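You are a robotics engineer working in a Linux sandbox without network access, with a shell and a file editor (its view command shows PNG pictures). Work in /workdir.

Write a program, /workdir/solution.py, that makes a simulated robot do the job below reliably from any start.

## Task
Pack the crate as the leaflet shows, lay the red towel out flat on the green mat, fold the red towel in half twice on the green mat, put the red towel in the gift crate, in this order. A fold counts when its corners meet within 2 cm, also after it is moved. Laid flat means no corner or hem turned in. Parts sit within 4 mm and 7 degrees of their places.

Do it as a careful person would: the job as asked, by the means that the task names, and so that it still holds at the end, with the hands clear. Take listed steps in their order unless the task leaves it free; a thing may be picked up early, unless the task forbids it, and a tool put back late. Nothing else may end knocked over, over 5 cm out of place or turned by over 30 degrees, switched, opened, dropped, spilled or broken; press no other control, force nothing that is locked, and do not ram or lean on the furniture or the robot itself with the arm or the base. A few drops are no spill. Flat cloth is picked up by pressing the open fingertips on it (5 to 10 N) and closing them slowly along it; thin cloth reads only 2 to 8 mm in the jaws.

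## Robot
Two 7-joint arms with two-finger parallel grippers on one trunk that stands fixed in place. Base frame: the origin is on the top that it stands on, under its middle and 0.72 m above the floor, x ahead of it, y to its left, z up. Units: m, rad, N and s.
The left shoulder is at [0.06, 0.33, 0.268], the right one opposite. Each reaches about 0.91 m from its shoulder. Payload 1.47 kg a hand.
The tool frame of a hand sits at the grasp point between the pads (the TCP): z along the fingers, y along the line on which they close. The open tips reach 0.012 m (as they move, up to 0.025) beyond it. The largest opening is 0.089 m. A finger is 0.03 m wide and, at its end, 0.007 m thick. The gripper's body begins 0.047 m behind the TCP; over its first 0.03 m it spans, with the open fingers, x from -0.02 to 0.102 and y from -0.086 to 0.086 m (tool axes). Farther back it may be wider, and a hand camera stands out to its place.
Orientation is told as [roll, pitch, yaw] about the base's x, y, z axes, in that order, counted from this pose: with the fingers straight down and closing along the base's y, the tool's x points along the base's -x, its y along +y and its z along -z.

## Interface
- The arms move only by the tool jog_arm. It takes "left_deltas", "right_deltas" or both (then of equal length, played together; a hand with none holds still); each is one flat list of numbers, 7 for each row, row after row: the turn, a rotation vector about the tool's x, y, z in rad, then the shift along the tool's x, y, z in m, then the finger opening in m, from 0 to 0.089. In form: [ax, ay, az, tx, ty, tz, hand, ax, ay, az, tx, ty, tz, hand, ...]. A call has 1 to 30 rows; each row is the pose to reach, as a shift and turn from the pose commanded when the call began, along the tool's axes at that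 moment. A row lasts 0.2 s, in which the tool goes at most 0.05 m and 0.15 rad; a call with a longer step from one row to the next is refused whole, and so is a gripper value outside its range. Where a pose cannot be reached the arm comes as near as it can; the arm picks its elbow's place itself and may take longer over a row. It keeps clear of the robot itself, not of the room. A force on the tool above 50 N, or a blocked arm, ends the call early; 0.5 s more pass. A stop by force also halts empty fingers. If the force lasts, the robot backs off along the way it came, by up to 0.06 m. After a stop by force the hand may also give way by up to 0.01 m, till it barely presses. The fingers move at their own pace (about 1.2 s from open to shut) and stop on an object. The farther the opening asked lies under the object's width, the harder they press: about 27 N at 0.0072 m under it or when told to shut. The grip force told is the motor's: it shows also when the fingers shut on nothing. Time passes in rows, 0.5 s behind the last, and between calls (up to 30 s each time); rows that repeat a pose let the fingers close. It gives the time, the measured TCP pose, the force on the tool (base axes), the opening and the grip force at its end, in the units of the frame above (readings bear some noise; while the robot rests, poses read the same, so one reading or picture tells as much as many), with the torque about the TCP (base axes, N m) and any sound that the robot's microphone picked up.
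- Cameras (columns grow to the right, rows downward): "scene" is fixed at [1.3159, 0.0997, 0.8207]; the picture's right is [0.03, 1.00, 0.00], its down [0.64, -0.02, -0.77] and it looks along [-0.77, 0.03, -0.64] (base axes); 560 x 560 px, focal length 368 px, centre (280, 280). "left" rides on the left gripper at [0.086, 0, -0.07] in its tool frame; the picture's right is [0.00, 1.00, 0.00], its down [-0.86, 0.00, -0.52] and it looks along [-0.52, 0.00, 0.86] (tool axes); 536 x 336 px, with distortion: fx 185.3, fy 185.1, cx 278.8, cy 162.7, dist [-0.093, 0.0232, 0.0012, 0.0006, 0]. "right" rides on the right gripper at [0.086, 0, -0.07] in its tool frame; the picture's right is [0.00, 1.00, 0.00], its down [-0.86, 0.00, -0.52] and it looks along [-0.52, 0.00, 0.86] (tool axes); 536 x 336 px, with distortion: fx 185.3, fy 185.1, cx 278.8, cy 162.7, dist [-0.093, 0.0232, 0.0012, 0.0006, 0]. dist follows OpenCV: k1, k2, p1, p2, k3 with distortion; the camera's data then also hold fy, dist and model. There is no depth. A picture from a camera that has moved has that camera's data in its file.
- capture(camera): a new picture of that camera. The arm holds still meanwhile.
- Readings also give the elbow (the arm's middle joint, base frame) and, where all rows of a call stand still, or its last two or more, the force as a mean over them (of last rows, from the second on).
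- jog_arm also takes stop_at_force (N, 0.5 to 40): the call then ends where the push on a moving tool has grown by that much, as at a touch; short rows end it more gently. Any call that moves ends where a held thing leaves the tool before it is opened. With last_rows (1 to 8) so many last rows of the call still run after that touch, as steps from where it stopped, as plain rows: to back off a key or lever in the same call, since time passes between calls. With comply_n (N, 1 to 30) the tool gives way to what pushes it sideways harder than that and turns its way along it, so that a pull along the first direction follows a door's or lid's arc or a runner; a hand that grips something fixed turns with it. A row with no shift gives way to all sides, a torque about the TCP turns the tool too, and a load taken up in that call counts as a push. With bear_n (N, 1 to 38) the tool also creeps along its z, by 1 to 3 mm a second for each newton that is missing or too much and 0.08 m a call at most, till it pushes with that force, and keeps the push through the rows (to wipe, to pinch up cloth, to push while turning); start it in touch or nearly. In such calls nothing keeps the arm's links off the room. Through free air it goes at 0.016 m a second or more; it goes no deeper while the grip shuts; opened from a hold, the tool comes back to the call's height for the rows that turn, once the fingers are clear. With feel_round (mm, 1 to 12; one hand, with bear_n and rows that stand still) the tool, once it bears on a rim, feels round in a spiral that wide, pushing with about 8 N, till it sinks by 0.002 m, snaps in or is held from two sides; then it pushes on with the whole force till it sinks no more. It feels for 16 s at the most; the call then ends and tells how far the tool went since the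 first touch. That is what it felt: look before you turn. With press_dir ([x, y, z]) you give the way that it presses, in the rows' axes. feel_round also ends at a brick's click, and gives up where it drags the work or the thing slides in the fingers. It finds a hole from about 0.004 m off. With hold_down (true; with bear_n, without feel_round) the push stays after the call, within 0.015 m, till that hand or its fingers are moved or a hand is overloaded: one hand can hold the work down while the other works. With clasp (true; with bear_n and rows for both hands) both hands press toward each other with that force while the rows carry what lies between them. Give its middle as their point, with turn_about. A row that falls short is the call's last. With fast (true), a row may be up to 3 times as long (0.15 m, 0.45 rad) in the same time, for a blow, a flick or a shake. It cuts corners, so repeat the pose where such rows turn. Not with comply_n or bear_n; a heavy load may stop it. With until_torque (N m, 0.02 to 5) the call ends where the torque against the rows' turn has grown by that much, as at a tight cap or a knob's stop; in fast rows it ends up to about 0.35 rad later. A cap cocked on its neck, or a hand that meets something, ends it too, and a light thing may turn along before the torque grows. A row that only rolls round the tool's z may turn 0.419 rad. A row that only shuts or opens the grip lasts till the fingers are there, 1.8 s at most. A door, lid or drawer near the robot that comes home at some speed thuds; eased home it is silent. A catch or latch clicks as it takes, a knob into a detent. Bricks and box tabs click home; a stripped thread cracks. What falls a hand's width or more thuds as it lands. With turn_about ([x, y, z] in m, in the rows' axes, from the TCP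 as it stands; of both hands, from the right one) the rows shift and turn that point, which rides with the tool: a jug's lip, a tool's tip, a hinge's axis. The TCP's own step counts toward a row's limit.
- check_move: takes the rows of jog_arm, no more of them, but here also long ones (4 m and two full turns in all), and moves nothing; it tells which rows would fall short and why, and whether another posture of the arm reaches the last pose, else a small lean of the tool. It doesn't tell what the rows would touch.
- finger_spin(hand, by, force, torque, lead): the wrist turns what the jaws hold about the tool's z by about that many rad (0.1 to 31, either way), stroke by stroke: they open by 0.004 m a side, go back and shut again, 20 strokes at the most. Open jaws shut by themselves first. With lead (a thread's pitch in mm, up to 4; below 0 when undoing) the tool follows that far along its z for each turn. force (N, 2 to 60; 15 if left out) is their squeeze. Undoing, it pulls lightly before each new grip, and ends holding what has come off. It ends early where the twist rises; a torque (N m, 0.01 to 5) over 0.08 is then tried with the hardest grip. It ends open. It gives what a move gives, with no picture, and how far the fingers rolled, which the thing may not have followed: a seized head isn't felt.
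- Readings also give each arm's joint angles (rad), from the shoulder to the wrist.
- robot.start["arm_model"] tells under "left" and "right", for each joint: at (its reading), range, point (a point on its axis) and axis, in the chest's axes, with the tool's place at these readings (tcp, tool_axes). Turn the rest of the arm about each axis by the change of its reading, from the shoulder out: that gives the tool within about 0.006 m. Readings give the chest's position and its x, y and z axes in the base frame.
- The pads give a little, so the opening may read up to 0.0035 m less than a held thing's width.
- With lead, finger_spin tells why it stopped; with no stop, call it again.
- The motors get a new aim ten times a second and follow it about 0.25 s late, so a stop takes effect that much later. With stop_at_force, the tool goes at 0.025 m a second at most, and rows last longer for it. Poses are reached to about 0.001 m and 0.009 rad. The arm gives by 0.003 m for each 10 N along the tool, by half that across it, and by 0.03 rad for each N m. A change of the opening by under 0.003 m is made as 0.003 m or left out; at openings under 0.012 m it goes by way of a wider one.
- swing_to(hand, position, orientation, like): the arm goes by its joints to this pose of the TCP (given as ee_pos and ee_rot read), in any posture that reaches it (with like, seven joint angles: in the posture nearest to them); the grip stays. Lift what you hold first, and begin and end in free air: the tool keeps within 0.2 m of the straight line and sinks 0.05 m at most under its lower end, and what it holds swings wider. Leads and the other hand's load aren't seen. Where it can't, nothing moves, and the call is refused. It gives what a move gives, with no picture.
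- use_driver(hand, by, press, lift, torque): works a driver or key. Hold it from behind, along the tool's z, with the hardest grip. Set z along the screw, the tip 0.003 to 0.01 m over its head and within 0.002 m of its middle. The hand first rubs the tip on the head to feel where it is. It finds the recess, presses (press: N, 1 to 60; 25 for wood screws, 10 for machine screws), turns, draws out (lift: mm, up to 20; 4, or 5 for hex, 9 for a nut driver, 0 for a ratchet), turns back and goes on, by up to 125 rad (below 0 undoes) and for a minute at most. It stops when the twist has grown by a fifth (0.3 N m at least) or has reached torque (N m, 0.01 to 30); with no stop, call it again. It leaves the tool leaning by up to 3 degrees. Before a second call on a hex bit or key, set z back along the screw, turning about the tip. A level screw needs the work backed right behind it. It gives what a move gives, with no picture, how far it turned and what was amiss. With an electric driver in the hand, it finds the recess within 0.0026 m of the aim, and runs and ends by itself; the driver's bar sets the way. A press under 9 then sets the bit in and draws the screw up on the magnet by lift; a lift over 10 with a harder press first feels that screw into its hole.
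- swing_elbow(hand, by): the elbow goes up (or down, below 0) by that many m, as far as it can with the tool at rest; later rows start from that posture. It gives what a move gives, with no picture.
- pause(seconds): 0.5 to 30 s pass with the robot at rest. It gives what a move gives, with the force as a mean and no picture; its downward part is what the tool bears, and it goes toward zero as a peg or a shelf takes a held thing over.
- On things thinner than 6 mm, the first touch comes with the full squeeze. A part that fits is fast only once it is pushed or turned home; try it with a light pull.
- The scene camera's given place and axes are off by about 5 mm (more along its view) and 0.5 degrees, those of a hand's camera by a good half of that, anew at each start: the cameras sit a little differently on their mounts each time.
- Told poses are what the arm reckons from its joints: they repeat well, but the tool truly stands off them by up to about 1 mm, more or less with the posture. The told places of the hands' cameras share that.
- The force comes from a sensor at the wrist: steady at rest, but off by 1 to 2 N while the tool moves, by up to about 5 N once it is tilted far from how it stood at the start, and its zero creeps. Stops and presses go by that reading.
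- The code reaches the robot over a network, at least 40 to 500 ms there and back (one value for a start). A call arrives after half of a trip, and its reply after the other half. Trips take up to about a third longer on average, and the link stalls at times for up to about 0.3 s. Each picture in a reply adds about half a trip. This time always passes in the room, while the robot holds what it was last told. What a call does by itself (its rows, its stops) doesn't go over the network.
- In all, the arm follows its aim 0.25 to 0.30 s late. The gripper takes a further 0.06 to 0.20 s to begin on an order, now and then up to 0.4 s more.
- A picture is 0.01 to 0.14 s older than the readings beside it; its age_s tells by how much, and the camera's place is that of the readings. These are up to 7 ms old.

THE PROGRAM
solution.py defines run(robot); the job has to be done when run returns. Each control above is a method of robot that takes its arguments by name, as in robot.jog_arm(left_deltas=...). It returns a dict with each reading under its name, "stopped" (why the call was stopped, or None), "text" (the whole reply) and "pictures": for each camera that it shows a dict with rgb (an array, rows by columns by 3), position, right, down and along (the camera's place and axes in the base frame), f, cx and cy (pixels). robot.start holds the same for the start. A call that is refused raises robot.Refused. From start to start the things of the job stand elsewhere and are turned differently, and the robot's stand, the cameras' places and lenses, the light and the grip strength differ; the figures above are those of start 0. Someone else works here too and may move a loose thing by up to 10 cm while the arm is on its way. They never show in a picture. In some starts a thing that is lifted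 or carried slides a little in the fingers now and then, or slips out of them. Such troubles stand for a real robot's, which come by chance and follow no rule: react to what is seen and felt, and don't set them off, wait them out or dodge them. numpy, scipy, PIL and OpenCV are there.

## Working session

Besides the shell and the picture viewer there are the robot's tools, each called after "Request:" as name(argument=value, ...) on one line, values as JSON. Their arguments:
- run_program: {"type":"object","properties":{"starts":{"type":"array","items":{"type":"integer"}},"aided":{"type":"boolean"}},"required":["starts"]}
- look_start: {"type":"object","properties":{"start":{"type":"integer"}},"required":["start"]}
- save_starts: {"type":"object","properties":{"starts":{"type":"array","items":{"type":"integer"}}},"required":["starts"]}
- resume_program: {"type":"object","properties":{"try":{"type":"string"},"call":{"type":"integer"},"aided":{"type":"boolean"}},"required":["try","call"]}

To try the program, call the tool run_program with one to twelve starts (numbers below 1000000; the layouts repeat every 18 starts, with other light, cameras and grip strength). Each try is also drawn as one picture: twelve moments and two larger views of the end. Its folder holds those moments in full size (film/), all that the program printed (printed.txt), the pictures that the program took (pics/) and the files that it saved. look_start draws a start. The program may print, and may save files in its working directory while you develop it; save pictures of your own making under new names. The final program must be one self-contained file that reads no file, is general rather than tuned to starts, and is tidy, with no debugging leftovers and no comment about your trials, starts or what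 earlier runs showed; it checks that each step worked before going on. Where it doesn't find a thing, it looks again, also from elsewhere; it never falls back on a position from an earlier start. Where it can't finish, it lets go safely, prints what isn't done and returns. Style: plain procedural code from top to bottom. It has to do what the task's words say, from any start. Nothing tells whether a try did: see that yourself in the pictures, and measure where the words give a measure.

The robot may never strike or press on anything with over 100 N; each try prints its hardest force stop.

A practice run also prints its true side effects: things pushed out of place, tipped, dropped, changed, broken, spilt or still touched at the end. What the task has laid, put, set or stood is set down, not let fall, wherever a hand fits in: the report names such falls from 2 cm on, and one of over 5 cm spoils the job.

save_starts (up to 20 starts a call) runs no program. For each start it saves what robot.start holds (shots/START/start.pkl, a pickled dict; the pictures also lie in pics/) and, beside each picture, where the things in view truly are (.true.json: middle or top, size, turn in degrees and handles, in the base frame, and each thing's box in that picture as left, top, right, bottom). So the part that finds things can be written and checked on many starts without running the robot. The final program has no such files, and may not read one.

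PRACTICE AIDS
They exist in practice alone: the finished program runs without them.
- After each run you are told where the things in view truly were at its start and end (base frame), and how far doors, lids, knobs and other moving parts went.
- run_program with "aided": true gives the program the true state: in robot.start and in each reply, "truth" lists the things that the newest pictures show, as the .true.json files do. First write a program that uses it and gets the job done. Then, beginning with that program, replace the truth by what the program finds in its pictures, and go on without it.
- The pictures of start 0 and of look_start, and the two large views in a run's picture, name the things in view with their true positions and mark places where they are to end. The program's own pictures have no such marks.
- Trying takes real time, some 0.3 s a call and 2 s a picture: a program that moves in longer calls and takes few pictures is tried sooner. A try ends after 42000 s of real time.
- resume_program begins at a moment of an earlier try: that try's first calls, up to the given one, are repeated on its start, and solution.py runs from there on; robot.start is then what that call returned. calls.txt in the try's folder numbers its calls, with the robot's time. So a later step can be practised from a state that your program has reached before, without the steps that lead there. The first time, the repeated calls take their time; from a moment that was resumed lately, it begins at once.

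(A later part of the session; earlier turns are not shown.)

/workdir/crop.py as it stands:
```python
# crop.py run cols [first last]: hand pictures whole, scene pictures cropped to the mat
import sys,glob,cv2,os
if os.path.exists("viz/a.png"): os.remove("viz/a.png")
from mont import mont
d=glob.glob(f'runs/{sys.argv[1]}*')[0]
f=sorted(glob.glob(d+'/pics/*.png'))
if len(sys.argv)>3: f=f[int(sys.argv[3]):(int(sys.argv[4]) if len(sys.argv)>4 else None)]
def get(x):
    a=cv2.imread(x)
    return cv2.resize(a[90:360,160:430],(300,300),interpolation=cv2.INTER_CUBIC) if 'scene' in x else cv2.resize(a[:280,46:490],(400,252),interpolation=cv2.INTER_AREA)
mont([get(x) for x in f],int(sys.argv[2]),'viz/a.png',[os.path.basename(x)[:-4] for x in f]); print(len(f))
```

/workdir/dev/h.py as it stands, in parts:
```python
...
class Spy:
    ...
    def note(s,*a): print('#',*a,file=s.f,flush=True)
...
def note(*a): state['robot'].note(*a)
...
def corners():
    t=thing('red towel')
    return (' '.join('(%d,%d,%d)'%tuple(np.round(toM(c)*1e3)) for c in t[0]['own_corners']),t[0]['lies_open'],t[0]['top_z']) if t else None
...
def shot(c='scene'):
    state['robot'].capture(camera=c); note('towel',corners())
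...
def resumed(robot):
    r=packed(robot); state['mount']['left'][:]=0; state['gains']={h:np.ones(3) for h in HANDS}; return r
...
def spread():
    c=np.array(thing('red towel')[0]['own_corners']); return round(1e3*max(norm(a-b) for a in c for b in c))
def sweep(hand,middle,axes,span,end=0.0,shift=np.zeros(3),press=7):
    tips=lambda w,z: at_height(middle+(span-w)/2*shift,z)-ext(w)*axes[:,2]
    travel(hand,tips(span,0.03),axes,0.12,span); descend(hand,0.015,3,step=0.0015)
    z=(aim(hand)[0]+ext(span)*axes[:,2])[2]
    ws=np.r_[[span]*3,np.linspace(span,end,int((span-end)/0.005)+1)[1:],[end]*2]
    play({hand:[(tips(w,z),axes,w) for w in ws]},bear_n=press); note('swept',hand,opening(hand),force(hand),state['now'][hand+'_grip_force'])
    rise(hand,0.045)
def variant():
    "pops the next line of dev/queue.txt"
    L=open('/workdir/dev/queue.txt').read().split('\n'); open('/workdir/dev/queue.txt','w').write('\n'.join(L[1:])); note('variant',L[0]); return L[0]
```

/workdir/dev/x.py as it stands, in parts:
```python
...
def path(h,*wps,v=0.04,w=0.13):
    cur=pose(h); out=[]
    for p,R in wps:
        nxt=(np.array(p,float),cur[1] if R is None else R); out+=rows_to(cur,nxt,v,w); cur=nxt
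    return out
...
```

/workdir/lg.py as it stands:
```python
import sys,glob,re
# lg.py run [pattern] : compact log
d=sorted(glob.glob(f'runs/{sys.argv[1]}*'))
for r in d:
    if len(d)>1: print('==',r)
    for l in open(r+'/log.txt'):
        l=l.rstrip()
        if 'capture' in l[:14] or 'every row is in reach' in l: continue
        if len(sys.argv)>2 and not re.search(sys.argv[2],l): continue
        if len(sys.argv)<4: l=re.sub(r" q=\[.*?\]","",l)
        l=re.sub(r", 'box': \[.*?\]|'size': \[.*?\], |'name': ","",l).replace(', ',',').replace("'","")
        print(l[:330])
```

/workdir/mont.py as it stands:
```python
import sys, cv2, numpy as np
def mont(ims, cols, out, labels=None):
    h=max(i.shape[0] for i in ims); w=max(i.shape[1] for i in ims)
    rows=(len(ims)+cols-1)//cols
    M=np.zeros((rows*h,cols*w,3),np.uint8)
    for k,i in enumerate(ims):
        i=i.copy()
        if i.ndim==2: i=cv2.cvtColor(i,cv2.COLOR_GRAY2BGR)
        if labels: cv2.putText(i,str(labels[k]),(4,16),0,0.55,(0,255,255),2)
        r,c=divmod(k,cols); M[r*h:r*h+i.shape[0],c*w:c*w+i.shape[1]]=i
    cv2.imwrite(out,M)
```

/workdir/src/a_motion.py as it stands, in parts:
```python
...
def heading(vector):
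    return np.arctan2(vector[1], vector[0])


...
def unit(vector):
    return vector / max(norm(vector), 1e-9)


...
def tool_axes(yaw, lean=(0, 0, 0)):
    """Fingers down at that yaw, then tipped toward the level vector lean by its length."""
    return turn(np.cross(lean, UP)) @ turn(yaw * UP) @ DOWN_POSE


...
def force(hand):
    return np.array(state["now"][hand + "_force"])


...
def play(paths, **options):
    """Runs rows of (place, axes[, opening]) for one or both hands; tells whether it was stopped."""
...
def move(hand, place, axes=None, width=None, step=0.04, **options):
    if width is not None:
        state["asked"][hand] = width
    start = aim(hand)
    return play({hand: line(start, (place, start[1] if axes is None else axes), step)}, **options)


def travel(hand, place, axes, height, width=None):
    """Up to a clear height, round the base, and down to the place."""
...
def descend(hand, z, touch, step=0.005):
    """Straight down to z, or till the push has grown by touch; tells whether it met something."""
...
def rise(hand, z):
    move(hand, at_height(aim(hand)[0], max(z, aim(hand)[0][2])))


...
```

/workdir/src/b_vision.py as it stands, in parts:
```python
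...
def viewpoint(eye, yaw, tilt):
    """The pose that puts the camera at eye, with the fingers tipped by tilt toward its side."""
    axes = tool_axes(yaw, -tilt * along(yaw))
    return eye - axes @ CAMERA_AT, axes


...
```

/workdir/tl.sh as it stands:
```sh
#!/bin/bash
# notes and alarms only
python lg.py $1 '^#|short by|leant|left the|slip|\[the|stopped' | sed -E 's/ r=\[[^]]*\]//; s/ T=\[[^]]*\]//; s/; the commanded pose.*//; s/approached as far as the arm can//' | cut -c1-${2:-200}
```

View /workdir/viz/a.png

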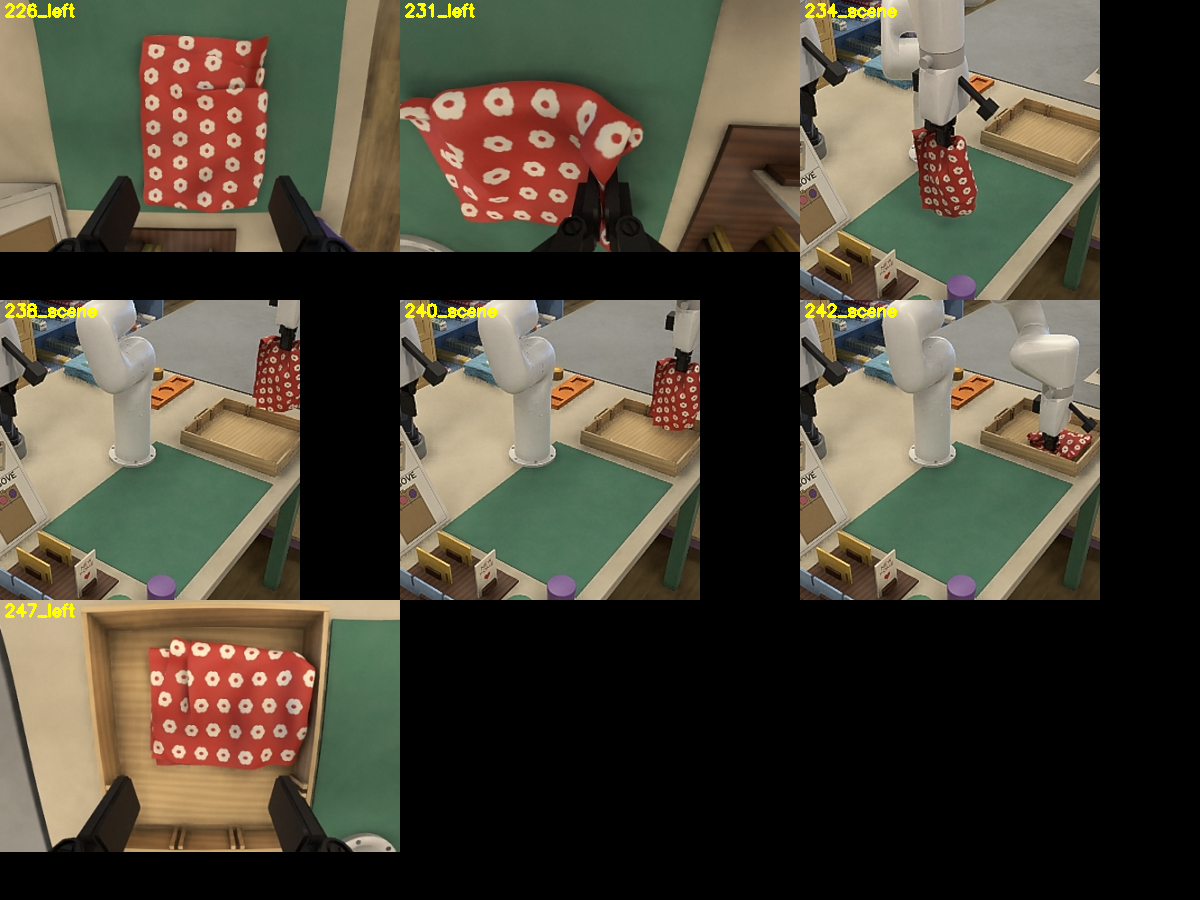

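```bash
cd /workdir && cat > solution.py <<'EOF'
import sys; sys.path.insert(0,'/workdir')
from dev.h import *
@guarded
def run(robot):
    r=resumed(robot); h='left'; k=variant()
    lo=np.array([-0.2131,-0.0495]); hi=np.array([-0.0166,0.0919]); mid=(lo+hi)/2
    shift=np.array([0.385,0.065])-mid
    if k=='B': e,o,inw=np.array([hi[0],lo[1]]),np.array([lo[0],hi[1]]),np.array([-1,1.])
    if k=='C': o,e,inw=np.array([hi[0],lo[1]]),np.array([lo[0],hi[1]]),np.array([1,-1.])
    W=unit(inw[0]*U+inw[1]*V); D=unit(M(*o)-M(*e)); L=0.235
    ax=tool_axes(heading(U-V))
    sweep(h,M(*e)+0.028*W,ax,0.089,0.0); shot(h)
    move(h,M(*e,L+0.06)+0.7*L*D,step=0.02); r.pause(seconds=1); shot(); note(spread())
    far=M(*(o+shift))-0.01*D
    travel(h,far+(L+0.07)*UP,ax,L+0.07); r.pause(seconds=1); shot()
    move(h,far+(L+0.0)*UP,step=0.015); shot()
    move(h,M(*(e+shift),0.036)+0.028*W,step=0.012); shot()
    play({h:[(*aim(h),0.03)]}); rise(h,0.15); note(spread())
    travel('left',*viewpoint(M(0.385,0.06,0.22),rad(-135),0.35),0.12,OPEN); shot('left')
EOF
printf 'B\nC\n' > dev/queue.txt
```

```text
(no output)
```

Request:
resume_program(try="049_start4", call=178, aided=true)

```text
start 4: the program ran to its end; ended at 442 s after 21 calls; force stops 0; side effects: none; picture: runs/058_start4/film.png
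truly, at the start (base frame, m): long divider middle [0.544, 0.056, 0.031], turned -135.0 degrees; short divider middle [0.47, 0.067, 0.031], turned -135.0 degrees; short divider middle [0.428, 0.11, 0.031], turned -135.0 degrees; greeting board middle [0.527, 0.166, 0.049], turned 135.0 degrees; tea tin middle [0.633, 0.214, 0.035], turned 68.0 degrees; candle tin middle [0.66, 0.045, 0.031], turned -8.0 degrees; cocoa tin middle [0.594, 0.297, 0.033], turned 142.0 degrees; red towel middle [0.341, 0.31, 0.024], its own corners [[0.371, 0.285, 0.006], [0.25, 0.334, 0.004], [0.396, 0.256, 0.041], [0.481, 0.24, 0.004]], 23% lying open; green mat top [0.29, 0.368, 0.003], turned 135.0 degrees; gift crate top [0.064, 0.686, 0.005], turned 135.0 degrees; gift crate leaflet middle [0.378, -0.112, 0.133], turned 135.0 degrees
truly, at the end (base frame, m): long divider middle [0.544, 0.056, 0.031], turned -135.0 degrees; short divider middle [0.47, 0.067, 0.031], turned -135.0 degrees; short divider middle [0.428, 0.11, 0.031], turned -135.0 degrees; greeting board middle [0.527, 0.166, 0.049], turned 135.0 degrees; tea tin middle [0.633, 0.214, 0.035], turned 68.0 degrees; candle tin middle [0.66, 0.045, 0.031], turned -8.0 degrees; cocoa tin middle [0.594, 0.297, 0.033], turned 142.0 degrees; red towel middle [0.061, 0.692, 0.02], its own corners [[-0.032, 0.714, 0.012], [-0.048, 0.717, 0.006], [-0.051, 0.72, 0.024], [-0.046, 0.726, 0.024]], 21% lying open; green mat top [0.29, 0.368, 0.003], turned 135.0 degrees; gift crate top [0.064, 0.686, 0.005], turned 135.0 degrees; gift crate middle [0.032, 0.654, 0.021], turned 135.0 degrees; gift crate leaflet middle [0.378, -0.112, 0.133], turned 135.0 degrees; square stamp middle [-0.29, 0.375, 0.016], turned -33.0 degrees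; oblong stamp middle [-0.346, 0.431, 0.016], turned 25.0 degrees
```

Request:
resume_program(try="049_start4", call=178, aided=true)

```text
start 4: the program ran to its end; ended at 443 s after 21 calls; force stops 0; side effects: none; picture: runs/059_start4/film.png
truly, at the start (base frame, m): long divider middle [0.544, 0.056, 0.031], turned -135.0 degrees; short divider middle [0.47, 0.067, 0.031], turned -135.0 degrees; short divider middle [0.428, 0.11, 0.031], turned -135.0 degrees; greeting board middle [0.527, 0.166, 0.049], turned 135.0 degrees; tea tin middle [0.633, 0.214, 0.035], turned 68.0 degrees; candle tin middle [0.66, 0.045, 0.031], turned -8.0 degrees; cocoa tin middle [0.594, 0.297, 0.033], turned 142.0 degrees; red towel middle [0.341, 0.31, 0.024], its own corners [[0.371, 0.285, 0.006], [0.25, 0.334, 0.004], [0.396, 0.256, 0.041], [0.481, 0.24, 0.004]], 23% lying open; green mat top [0.29, 0.368, 0.003], turned 135.0 degrees; gift crate top [0.064, 0.686, 0.005], turned 135.0 degrees; gift crate leaflet middle [0.378, -0.112, 0.133], turned 135.0 degrees
truly, at the end (base frame, m): long divider middle [0.544, 0.056, 0.031], turned -135.0 degrees; short divider middle [0.47, 0.067, 0.031], turned -135.0 degrees; short divider middle [0.428, 0.11, 0.031], turned -135.0 degrees; greeting board middle [0.527, 0.166, 0.049], turned 135.0 degrees; tea tin middle [0.633, 0.214, 0.035], turned 68.0 degrees; candle tin middle [0.66, 0.045, 0.031], turned -8.0 degrees; cocoa tin middle [0.594, 0.297, 0.033], turned 142.0 degrees; red towel middle [0.065, 0.681, 0.022], its own corners [[0.009, 0.722, 0.006], [-0.048, 0.68, 0.006], [-0.052, 0.652, 0.006], [-0.041, 0.647, 0.013]], 22% lying open; green mat top [0.29, 0.368, 0.003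], turned 135.0 degrees; gift crate top [0.064, 0.686, 0.005], turned 135.0 degrees; gift crate middle [0.032, 0.654, 0.021], turned 135.0 degrees; gift crate leaflet middle [0.378, -0.112, 0.133], turned 135.0 degrees; square stamp middle [-0.29, 0.375, 0.016], turned -33.0 degrees; oblong stamp middle [-0.346, 0.431, 0.016], turned 25.0 degrees
```

```bash
cd /workdir && ./tl.sh 058_start4 | grep -v 'force on the tool ch'; ./tl.sh 059_start4 | grep -v 'force on the tool ch'; python crop.py 058_start4 4; cp viz/a.png viz/b.png; python crop.py 059_start4 4; python -c "
import cv2,numpy as np
a,b=cv2.imread('viz/b.png'),cv2.imread('viz/a.png'); cv2.imwrite('viz/a.png',cv2.resize(np.vstack([a,b]),None,fx=.8,fy=.8,interpolation=cv2.INTER_AREA))"
```

```text
# variant B
# swept left 0.0116 [-1.  -0.5  9.5] 23.7
# towel ((-36,-32,26) (-22,-42,25) (-25,-36,47) (-29,-30,54),0.22,0.057)
# towel ((-150,44,280) (-135,35,279) (-137,40,301) (-143,45,308),0.11,0.311)
# 32
# towel ((294,129,291) (308,119,290) (306,124,312) (301,130,320),0.11,0.323)
# towel ((296,127,223) (310,119,222) (308,124,244) (303,129,251),0.11,0.254)
# towel ((465,13,24) (479,4,23) (477,8,45) (472,15,52),0.19,0.062)
# 23
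# towel ((472,17,9) (486,8,3) (490,8,21) (491,16,21),0.21,0.052)
# variant C
# swept left 0.004 [ 0.2 -1.3  7.7] 27.5
# towel ((-26,-28,1) (-28,-47,1) (-28,-50,2) (-42,-47,19),0.19,0.056)
# towel ((-30,8,129) (-27,-38,118) (-28,-69,124) (-14,-76,141),0.1,0.309)
# 87
# towel ((523,13,144) (528,-36,133) (522,-66,137) (540,-74,155),0.1,0.323)
# towel ((524,13,72) (530,-35,61) (524,-67,65) (542,-74,83),0.1,0.252)
# towel ((449,52,3) (459,-18,3) (442,-40,3) (431,-37,9),0.2,0.054)
# 93
# towel ((449,52,3) (460,-18,3) (443,-41,3) (431,-37,10),0.22,0.057)
7
7
```

View /workdir/viz/a.png

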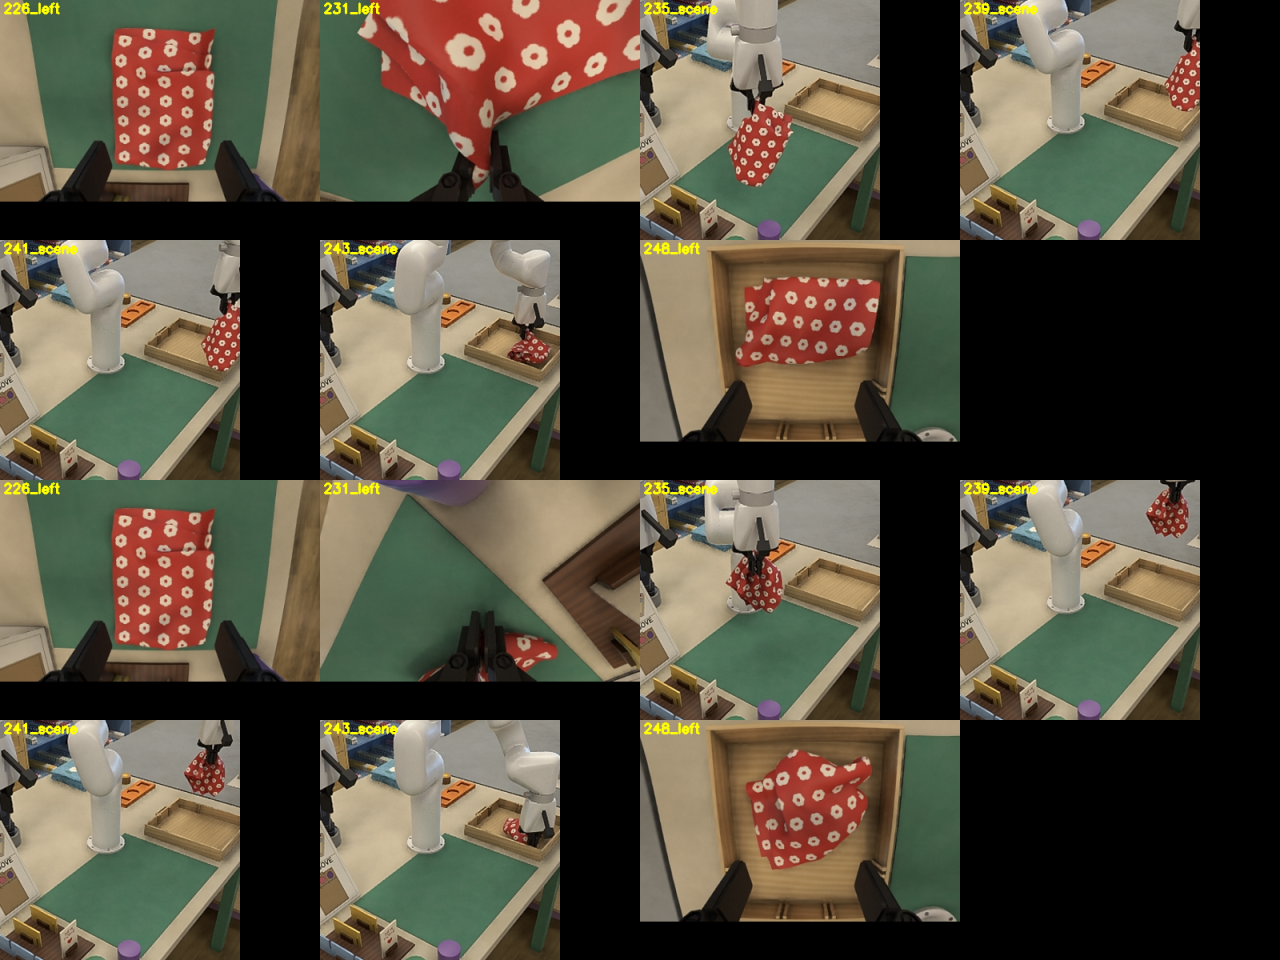

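```bash
cd /workdir && tail -4 runs/058_start4/calls.txt | cut -c1-150; cat > solution.py <<'EOF'
import sys; sys.path.insert(0,'/workdir')
from dev.h import *
@guarded
def run(robot):
    r=resumed(robot); h='left'
    ax=tool_axes(heading(U+V)+np.pi)
    for p,f in (((0.478,0.02),6),((0.483,0.012),15)):
        travel(h,M(*p,0.08),ax,0.12,0.0); descend(h,0.01,f,step=0.003); note(corners(),force(h)); shot(); rise(h,0.12); r.pause(seconds=2); shot(); note(spread())
    travel('left',*viewpoint(M(0.40,0.06,0.13),rad(-45),0.6),0.12,OPEN); shot('left')
EOF
```

```text
196 437.1 s jog_arm
197 439.4 s jog_arm
198 441.1 s swing_elbow
199 441.3 s capture
```

```bash
cd /workdir && cat solution.py && ls runs | tail -3
```

```text
import sys; sys.path.insert(0,'/workdir')
from dev.h import *
@guarded
def run(robot):
    r=resumed(robot); h='left'
    ax=tool_axes(heading(U+V)+np.pi)
    for p,f in (((0.478,0.02),6),((0.483,0.012),15)):
        travel(h,M(*p,0.08),ax,0.12,0.0); descend(h,0.01,f,step=0.003); note(corners(),force(h)); shot(); rise(h,0.12); r.pause(seconds=2); shot(); note(spread())
    travel('left',*viewpoint(M(0.40,0.06,0.13),rad(-45),0.6),0.12,OPEN); shot('left')
057_start4
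058_start4
059_start4
```

Request:
resume_program(try="058_start4", call=199, aided=true)

```text
start 4: the program ran to its end; ended at 470 s after 15 calls; force stops 0; side effects: gc towel is still touched; picture: runs/060_start4/film.png
truly, at the start (base frame, m): long divider middle [0.544, 0.056, 0.031], turned -135.0 degrees; short divider middle [0.47, 0.067, 0.031], turned -135.0 degrees; short divider middle [0.428, 0.11, 0.031], turned -135.0 degrees; greeting board middle [0.527, 0.166, 0.049], turned 135.0 degrees; tea tin middle [0.633, 0.214, 0.035], turned 68.0 degrees; candle tin middle [0.66, 0.045, 0.031], turned -8.0 degrees; cocoa tin middle [0.594, 0.297, 0.033], turned 142.0 degrees; red towel middle [0.341, 0.31, 0.024], its own corners [[0.371, 0.285, 0.006], [0.25, 0.334, 0.004], [0.396, 0.256, 0.041], [0.481, 0.24, 0.004]], 23% lying open; green mat top [0.29, 0.368, 0.003], turned 135.0 degrees; gift crate top [0.064, 0.686, 0.005], turned 135.0 degrees; gift crate leaflet middle [0.378, -0.112, 0.133], turned 135.0 degrees
truly, at the end (base frame, m): long divider middle [0.544, 0.056, 0.031], turned -135.0 degrees; short divider middle [0.47, 0.067, 0.031], turned -135.0 degrees; short divider middle [0.428, 0.11, 0.031], turned -135.0 degrees; greeting board middle [0.527, 0.166, 0.049], turned 135.0 degrees; tea tin middle [0.633, 0.214, 0.035], turned 68.0 degrees; candle tin middle [0.66, 0.045, 0.031], turned -8.0 degrees; cocoa tin middle [0.594, 0.297, 0.033], turned 142.0 degrees; red towel middle [0.061, 0.69, 0.016], its own corners [[-0.034, 0.712, 0.006], [-0.052, 0.709, 0.006], [-0.054, 0.716, 0.008], [-0.047, 0.723, 0.008]], 22% lying open; green mat top [0.29, 0.368, 0.003], turned 135.0 degrees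; gift crate top [0.064, 0.686, 0.005], turned 135.0 degrees; gift crate middle [0.032, 0.654, 0.021], turned 135.0 degrees; gift crate leaflet middle [0.378, -0.112, 0.133], turned 135.0 degrees
```

```bash
cd /workdir && ./tl.sh 060_start4 | grep -v 'force on the tool ch'; python crop.py 060_start4 3 -1
```

```text
# ((472,15,2) (486,4,3) (493,9,4) (494,15,6),0.22,0.051) [0.7 1.  2.7]
# towel ((472,15,2) (486,4,3) (493,9,4) (494,15,6),0.22,0.051)
# towel ((471,13,3) (484,0,3) (491,4,3) (492,13,4),0.22,0.05)
# 22
# ((472,14,2) (486,1,2) (493,5,3) (494,13,4),0.22,0.05) [-0.2  0.7  3.1]
# towel ((472,14,3) (486,1,2) (493,5,3) (494,13,4),0.22,0.05)
# towel ((472,13,3) (484,-1,3) (491,4,4) (493,12,4),0.22,0.049)
# 22
# towel ((472,14,3) (483,-1,3) (489,3,5) (489,13,5),0.22,0.042)
1
```

View /workdir/viz/a.png

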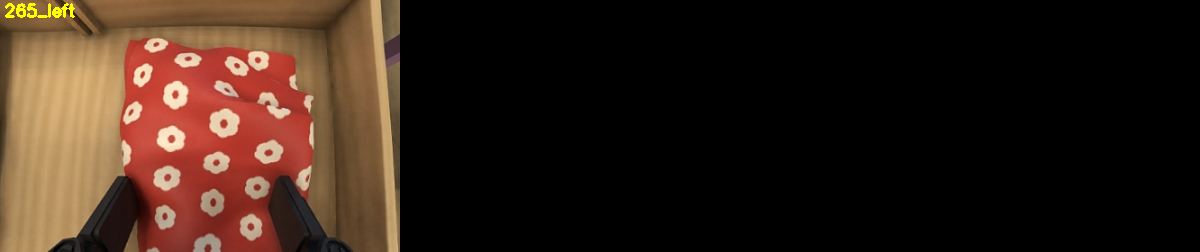

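```bash
cd /workdir && for r in 055_start4 055_start5 055_start2 056_start4; do echo $r; grep -A4 'bear_n' runs/$r/log.txt | grep -v '^#' | sed -E 's/ r=\[[^]]*\]//; s/ T=\[[^]]*\]//; s/ q=\[[^]]*\]//; s/ p=\[[^]]*\]//' | cut -c1-170; done
```

```text
055_start4
13 jog_a t=37.7 (51) l n=15 F=[-2.8, 2.4, 7.8] w=0.004 g=7.1 {'bear_n': 7.0} 
14 jog_a t=38.7 (5) l n=1 F=[0.1, -0.1, 0.1] w=0.004 g=6.2  
15 jog_a t=45.6 (31) l n=30 F=[0.0, -0.1, -0.2] w=0.004 g=5.9  
16 jog_a t=47.1 (7) l n=3 F=[0.2, 0.0, -0.1] w=0.004 g=6.0  
--
50 jog_a t=119.4 (51) l n=15 F=[0.1, 0.7, 6.8] w=0.0017 g=8.4 {'bear_n': 7.0} 
51 jog_a t=120.4 (6) l n=1 F=[0.0, 0.0, -0.2] w=0.0017 g=8.1  
52 jog_a t=122.9 (11) l n=8 F=[0.3, 0.1, 0.0] w=0.0 g=0.1  ['stopped in row 8 (left hand): the held thing left the tool; the commanded pose is now the measured one']
52 jog_a t=122.9 (11) r n=8 F=[0.0, 0.1, 0.0] w=0.0023 g=28.3  ['stopped in row 8 (left hand): the held thing left the tool; the commanded pose is now the measured one']
055_start5
12 jog_a t=32.3 (30) l n=15 F=[-1.5, 1.6, 6.7] w=0.0026 g=27.9 {'bear_n': 7.0} 
13 jog_a t=33.4 (5) l n=1 F=[-0.6, -0.1, 0.0] w=0.002 g=28.1  
14 jog_a t=40.3 (31) l n=30 F=[2.3, 0.0, 0.5] w=0.002 g=28.2  
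15 jog_a t=41.9 (8) l n=4 F=[1.8, 0.0, 1.5] w=0.002 g=28.4  
--
42 jog_a t=109.4 (49) l n=15 F=[2.8, 0.9, 7.1] w=0.0043 g=8.8 {'bear_n': 7.0} 
43 jog_a t=110.5 (6) l n=1 F=[-0.1, -0.2, -0.1] w=0.0023 g=3.2  
44 jog_a t=112.8 (12) l n=7 F=[10.6, -1.0, -3.7] w=0.0023 g=3.0  
44 jog_a t=112.8 (12) r n=7 F=[-10.9, 0.5, 2.6] w=0.0017 g=27.9  
--
74 jog_a t=174.5 (33) l n=14 F=[-1.4, -0.2, 8.2] w=0.0023 g=7.4 {'bear_n': 7.0} 
75 jog_a t=175.7 (4) l n=1 F=[0.9, -0.7, -0.4] w=0.0023 g=7.1  
76 jog_a t=178.6 (10) r n=10 F=[-0.2, 0.4, -0.2] w=0.0452 g=0.0  
77 jog_a t=181.5 (11) r n=10 F=[0.0, -0.1, -0.1] w=0.0452 g=0.0 {'stop_at_force': 3.0} 
--
79 jog_a t=194.5 (40) r n=14 F=[0.2, 0.6, 5.3] w=0.0026 g=8.4 {'bear_n': 7.0} 
80 jog_a t=195.6 (5) r n=1 F=[0.2, 0.0, -0.6] w=0.0026 g=8.1  
81 jog_a t=197.4 (7) l n=4 F=[0.1, -0.2, -0.5] w=0.0023 g=7.4  
81 jog_a t=197.4 (7) r n=4 F=[-0.1, 0.0, -0.4] w=0.0026 g=7.1  
055_start2
12 jog_a t=30.1 (28) l n=15 F=[-1.3, 2.0, 5.3] w=0.004 g=20.9 {'bear_n': 7.0} 
13 jog_a t=31.1 (6) l n=1 F=[0.3, 0.3, 0.0] w=0.0037 g=21.9  
14 jog_a t=37.9 (32) l n=30 F=[2.4, -4.1, 0.4] w=0.004 g=21.6  
15 jog_a t=39.3 (7) l n=4 F=[2.5, -4.3, 1.4] w=0.004 g=22.1  
056_start4
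3 jog_a t=405.2 (21) l n=15 F=[4.6, -2.3, 7.3] w=0.004 g=10.6 {'bear_n': 7} 
4 jog_a t=406.2 (7) l n=1 F=[0.7, 0.6, 0.0] w=0.0036 g=10.0  
5 capture {'camera': 'left'}
```

```bash
cd /workdir && grep -H 'bear_n' runs/0[2-5]*/log.txt | grep -v '#' | sed -E 's/runs\/([0-9]+)_start([0-9]+)\/log.txt:[0-9]+ jog_a t=[0-9.]+ \(([0-9]+)\) (.) n=([0-9]+).* w=([0-9.]+) g=([0-9.]+).*/\1 \4 n\5 w\6 g\7/' | awk '{printf "%s | ", $0} END{print ""}' | fold -w 220; grep -n "def pinch" -A22 dev/e_towel_old.txt | head -60
```

```text
026 l n12 w0.0023 g8.4 | 027 l n12 w0.0064 g3.9 | 027 l n12 w0.0047 g2.7 | 027 l n12 w0.0003 g28.6 | 028 l n15 w0.0449 g1.2 | 028 l n15 w0.0071 g3.4 | 028 l n15 w0.0073 g4.3 | 029 l n15 w0.0076 g8.6 | 029 l n15 w0.0071 g
21.2 | 029 l n15 w0.0025 g20.3 | 029 l n15 w0.0 g17.9 | 030 l n15 w0.0076 g8.6 | 030 l n15 w0.0023 g26.7 | 030 l n15 w0.0025 g20.3 | 030 l n15 w0.0019 g21.4 | 030 l n15 w0.002 g18.2 | 030 l n15 w0.0069 g3.6 | 032 l n15 w
0.0 g15.9 | 033 l n15 w0.0023 g27.9 | 034 l n15 w0.002 g28.0 | 034 r n15 w0.0116 g25.4 | 037 l n15 w0.0023 g28.2 | 038 l n15 w0.0023 g27.9 | 038 r n15 w0.0023 g8.0 | 039 l n15 w0.0026 g12.8 | 039 r n15 w0.0059 g5.7 | 039
 l n11 w0.0416 g0.3 | 039 r n11 w0.0422 g0.2 | 040 l n11 w0.0422 g0.1 | 040 r n11 w0.0422 g0.1 | 040 l n19 w0.005 g2.4 | 040 l n11 w0.0416 g0.0 | 040 l n19 w0.0036 g5.3 | 040 l n11 w0.0422 g0.6 | 042 l n19 w0.0023 g27.5 
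| 042 r n19 w0.0023 g28.5 | 043 l n19 w0.0026 g8.2 | 043 r n19 w0.0089 g11.8 | 044 l n14 w0.0026 g5.5 | 045 l n4 w0.0495 g2.1 | 045 l n7 w0.0297 g0.7 | 045 l n7 w0.0109 g0.0 | 045 l n4 w0.0026 g13.3 | 045 l n11 w0.0399 g
0.1 | 045 l n4 w0.0488 g2.4 | 045 l n7 w0.0492 g3.4 | 045 l n7 w0.0129 g7.2 | 045 l n4 w0.0096 g27.9 | 045 l n11 w0.0399 g0.2 | 045 l n4 w0.0488 g3.2 | 045 l n7 w0.03 g2.8 | 045 l n7 w0.0125 g1.5 | 045 l n4 w0.0036 g3.7 
| 045 l n11 w0.0396 g0.1 | 045 l n4 w0.0488 g2.3 | 045 l n7 w0.0323 g8.5 | 045 l n7 w0.0125 g3.2 | 045 l n4 w0.004 g6.1 | 045 l n11 w0.0399 g0.0 | 046 l n28 w0.0023 g27.5 | 046 r n15 w0.0089 g15.7 | 047 l n14 w0.0195 g1.
1 | 047 l n15 w0.0 g23.0 | 047 r n15 w0.0023 g11.0 | 048 l n14 w0.0195 g0.9 | 048 l n4 w0.0505 g1.0 | 048 l n4 w0.0416 g2.6 | 048 l n4 w0.0337 g1.0 | 048 l n4 w0.0261 g1.3 | 048 l n4 w0.0182 g0.5 | 048 l n4 w0.0096 g0.0 
| 048 l n4 w0.0007 g27.8 | 049 l n12 w0.0191 g0.4 | 049 l n15 w0.0059 g4.8 | 049 r n15 w0.0073 g24.1 | 050 l n15 w0.0069 g21.2 | 054 l n15 w0.0031 g21.8 | 054 l n14 w0.0025 g14.2 | 054 l n14 w0.0028 g10.1 | 054 l n15 w0.
0056 g19.0 | 054 l n14 w0.0099 g25.6 | 054 l n14 w0.0026 g8.1 | 054 l n15 w0.029 g0.8 | 055 l n15 w0.004 g20.9 | 055 l n15 w0.004 g7.1 | 055 l n15 w0.0017 g8.4 | 055 l n15 w0.0026 g27.9 | 055 l n15 w0.0043 g8.8 | 055 l n
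14 w0.0023 g7.4 | 055 r n14 w0.0026 g8.4 | 056 l n15 w0.004 g10.6 | 057 l n15 w0.0036 g27.3 | 058 l n22 w0.0116 g23.7 | 059 l n22 w0.004 g27.5 | 
61:def pinch(hand, middle, inward, toward, span, scoop=0.0, press=7.0):
62-    """Presses the open fingertips on the cloth to both sides of middle and closes them slowly.
63-
64-    With scoop, the hand leans by that much so that the outer finger runs on the mat and sweeps a
65-    hem up against the inner one, which stays in place. The camera is on the side of toward.
66-    """
67-    side = np.cross(inward, UP)
68-    axes = tool_axes(heading(side if side @ toward < 0 else -side), scoop * inward)
69-    middle = middle - 0.022 * scoop * inward
70-    travel(hand, at_height(middle, 0.06), axes, 0.12, span)
71-    descend(hand, 0.034, press)
72-    widths = np.r_[[span] * 4, np.linspace(span, 0, 9)[1:], [0.0] * 3]
73-    for _ in range(2):
74-        start = at_height(middle, aim(hand)[0][2])
75-        rows = [(start + (scoop > 0) * (span - width) / 2 * inward, axes, width) for width in widths]
76-        if not play({hand: rows}, bear_n=press):
77-            break
78-        widths = widths[widths < opening(hand)]
79-    rise(hand, 0.04)
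80-    note("pinched", hand, mm(middle), opening(hand), state["now"][hand + "_grip_force"])
81-    return holds_cloth(hand)
82-
83-
```

```bash
cd /workdir && ./tl.sh 055_start5 | grep -v 'force on the tool ch' | cut -c1-170; grep -n capture runs/055_start5/calls.txt | tr '\n' ';'; python crop.py 055_start5 4 2
```

```text
# map ((-64,-11,1) (4,-87,1) (-120,-24,34) (-183,40,1),0.23,0.061)
# gathered left (-146,20,2) 0.002 28.1
# lowest (-206,-24,578) 0.29697355567794237 ((-184,89,624) (-202,11,550) (-141,-35,713) (-187,52,806),0.12,0.894)
# taut 0.2864995709478089 ((-127,194,189) (-247,81,341) (-40,189,217) (-25,226,287),0.2,0.42)
# map ((-131,97,1) (-222,-140,37) (-59,62,1) (4,16,3),0.41,0.086)
# ends (-211,-109,0) [(-132,94,2),(85,-83,2),(53,44,2)]
# gathered left (-99,68,2) 0.0023 3.2
# taut 0.3180912882258254 ((80,88,370) (-231,-53,380) (-204,-2,160) (109,76,170),0.1,0.435)
# towel ((81,89,370) (-231,-54,380) (-204,-8,160) (110,80,169),0.1,0.435)
# map ((86,198,10) (-193,86,6) (-173,-146,1) (132,-10,1),0.61,0.042)
# hem (-173,-148,2) (140,-22,2) 0.3369332278063418
# gathered left (99,5,2) 0.0023 7.1
# gathered right (-162,-100,2) 0.0026 8.1
# taut 0.3422310232781868 ((204,93,65) (-174,71,74) (-190,45,264) (165,88,220),0.1,0.291)
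# towel ((204,88,65) (-173,71,74) (-190,45,264) (165,88,220),0.1,0.291)
# towel ((196,129,15) (-192,127,1) (-180,-71,3) (109,-35,3),0.74,0.038)
# map ((196,129,15) (-192,127,1) (-179,-56,1) (110,-35,5),0.75,0.036)
# flat (1,28,0) [0.3853 0.2237] 0.9794035133835466
3:3 6.4 s capture;6:6 15.8 s capture;8:8 18.4 s capture;18:18 50.9 s capture;20:20 52.7 s capture;22:22 54.7 s capture;24:24 56.5 s capture;38:38 88.0 s capture;57:57 127.5 s capture;69:69 152.1 s capture;90:90 207.6 s capture;96:96 219.3 s capture;102:102 234.7 s capture;14
```

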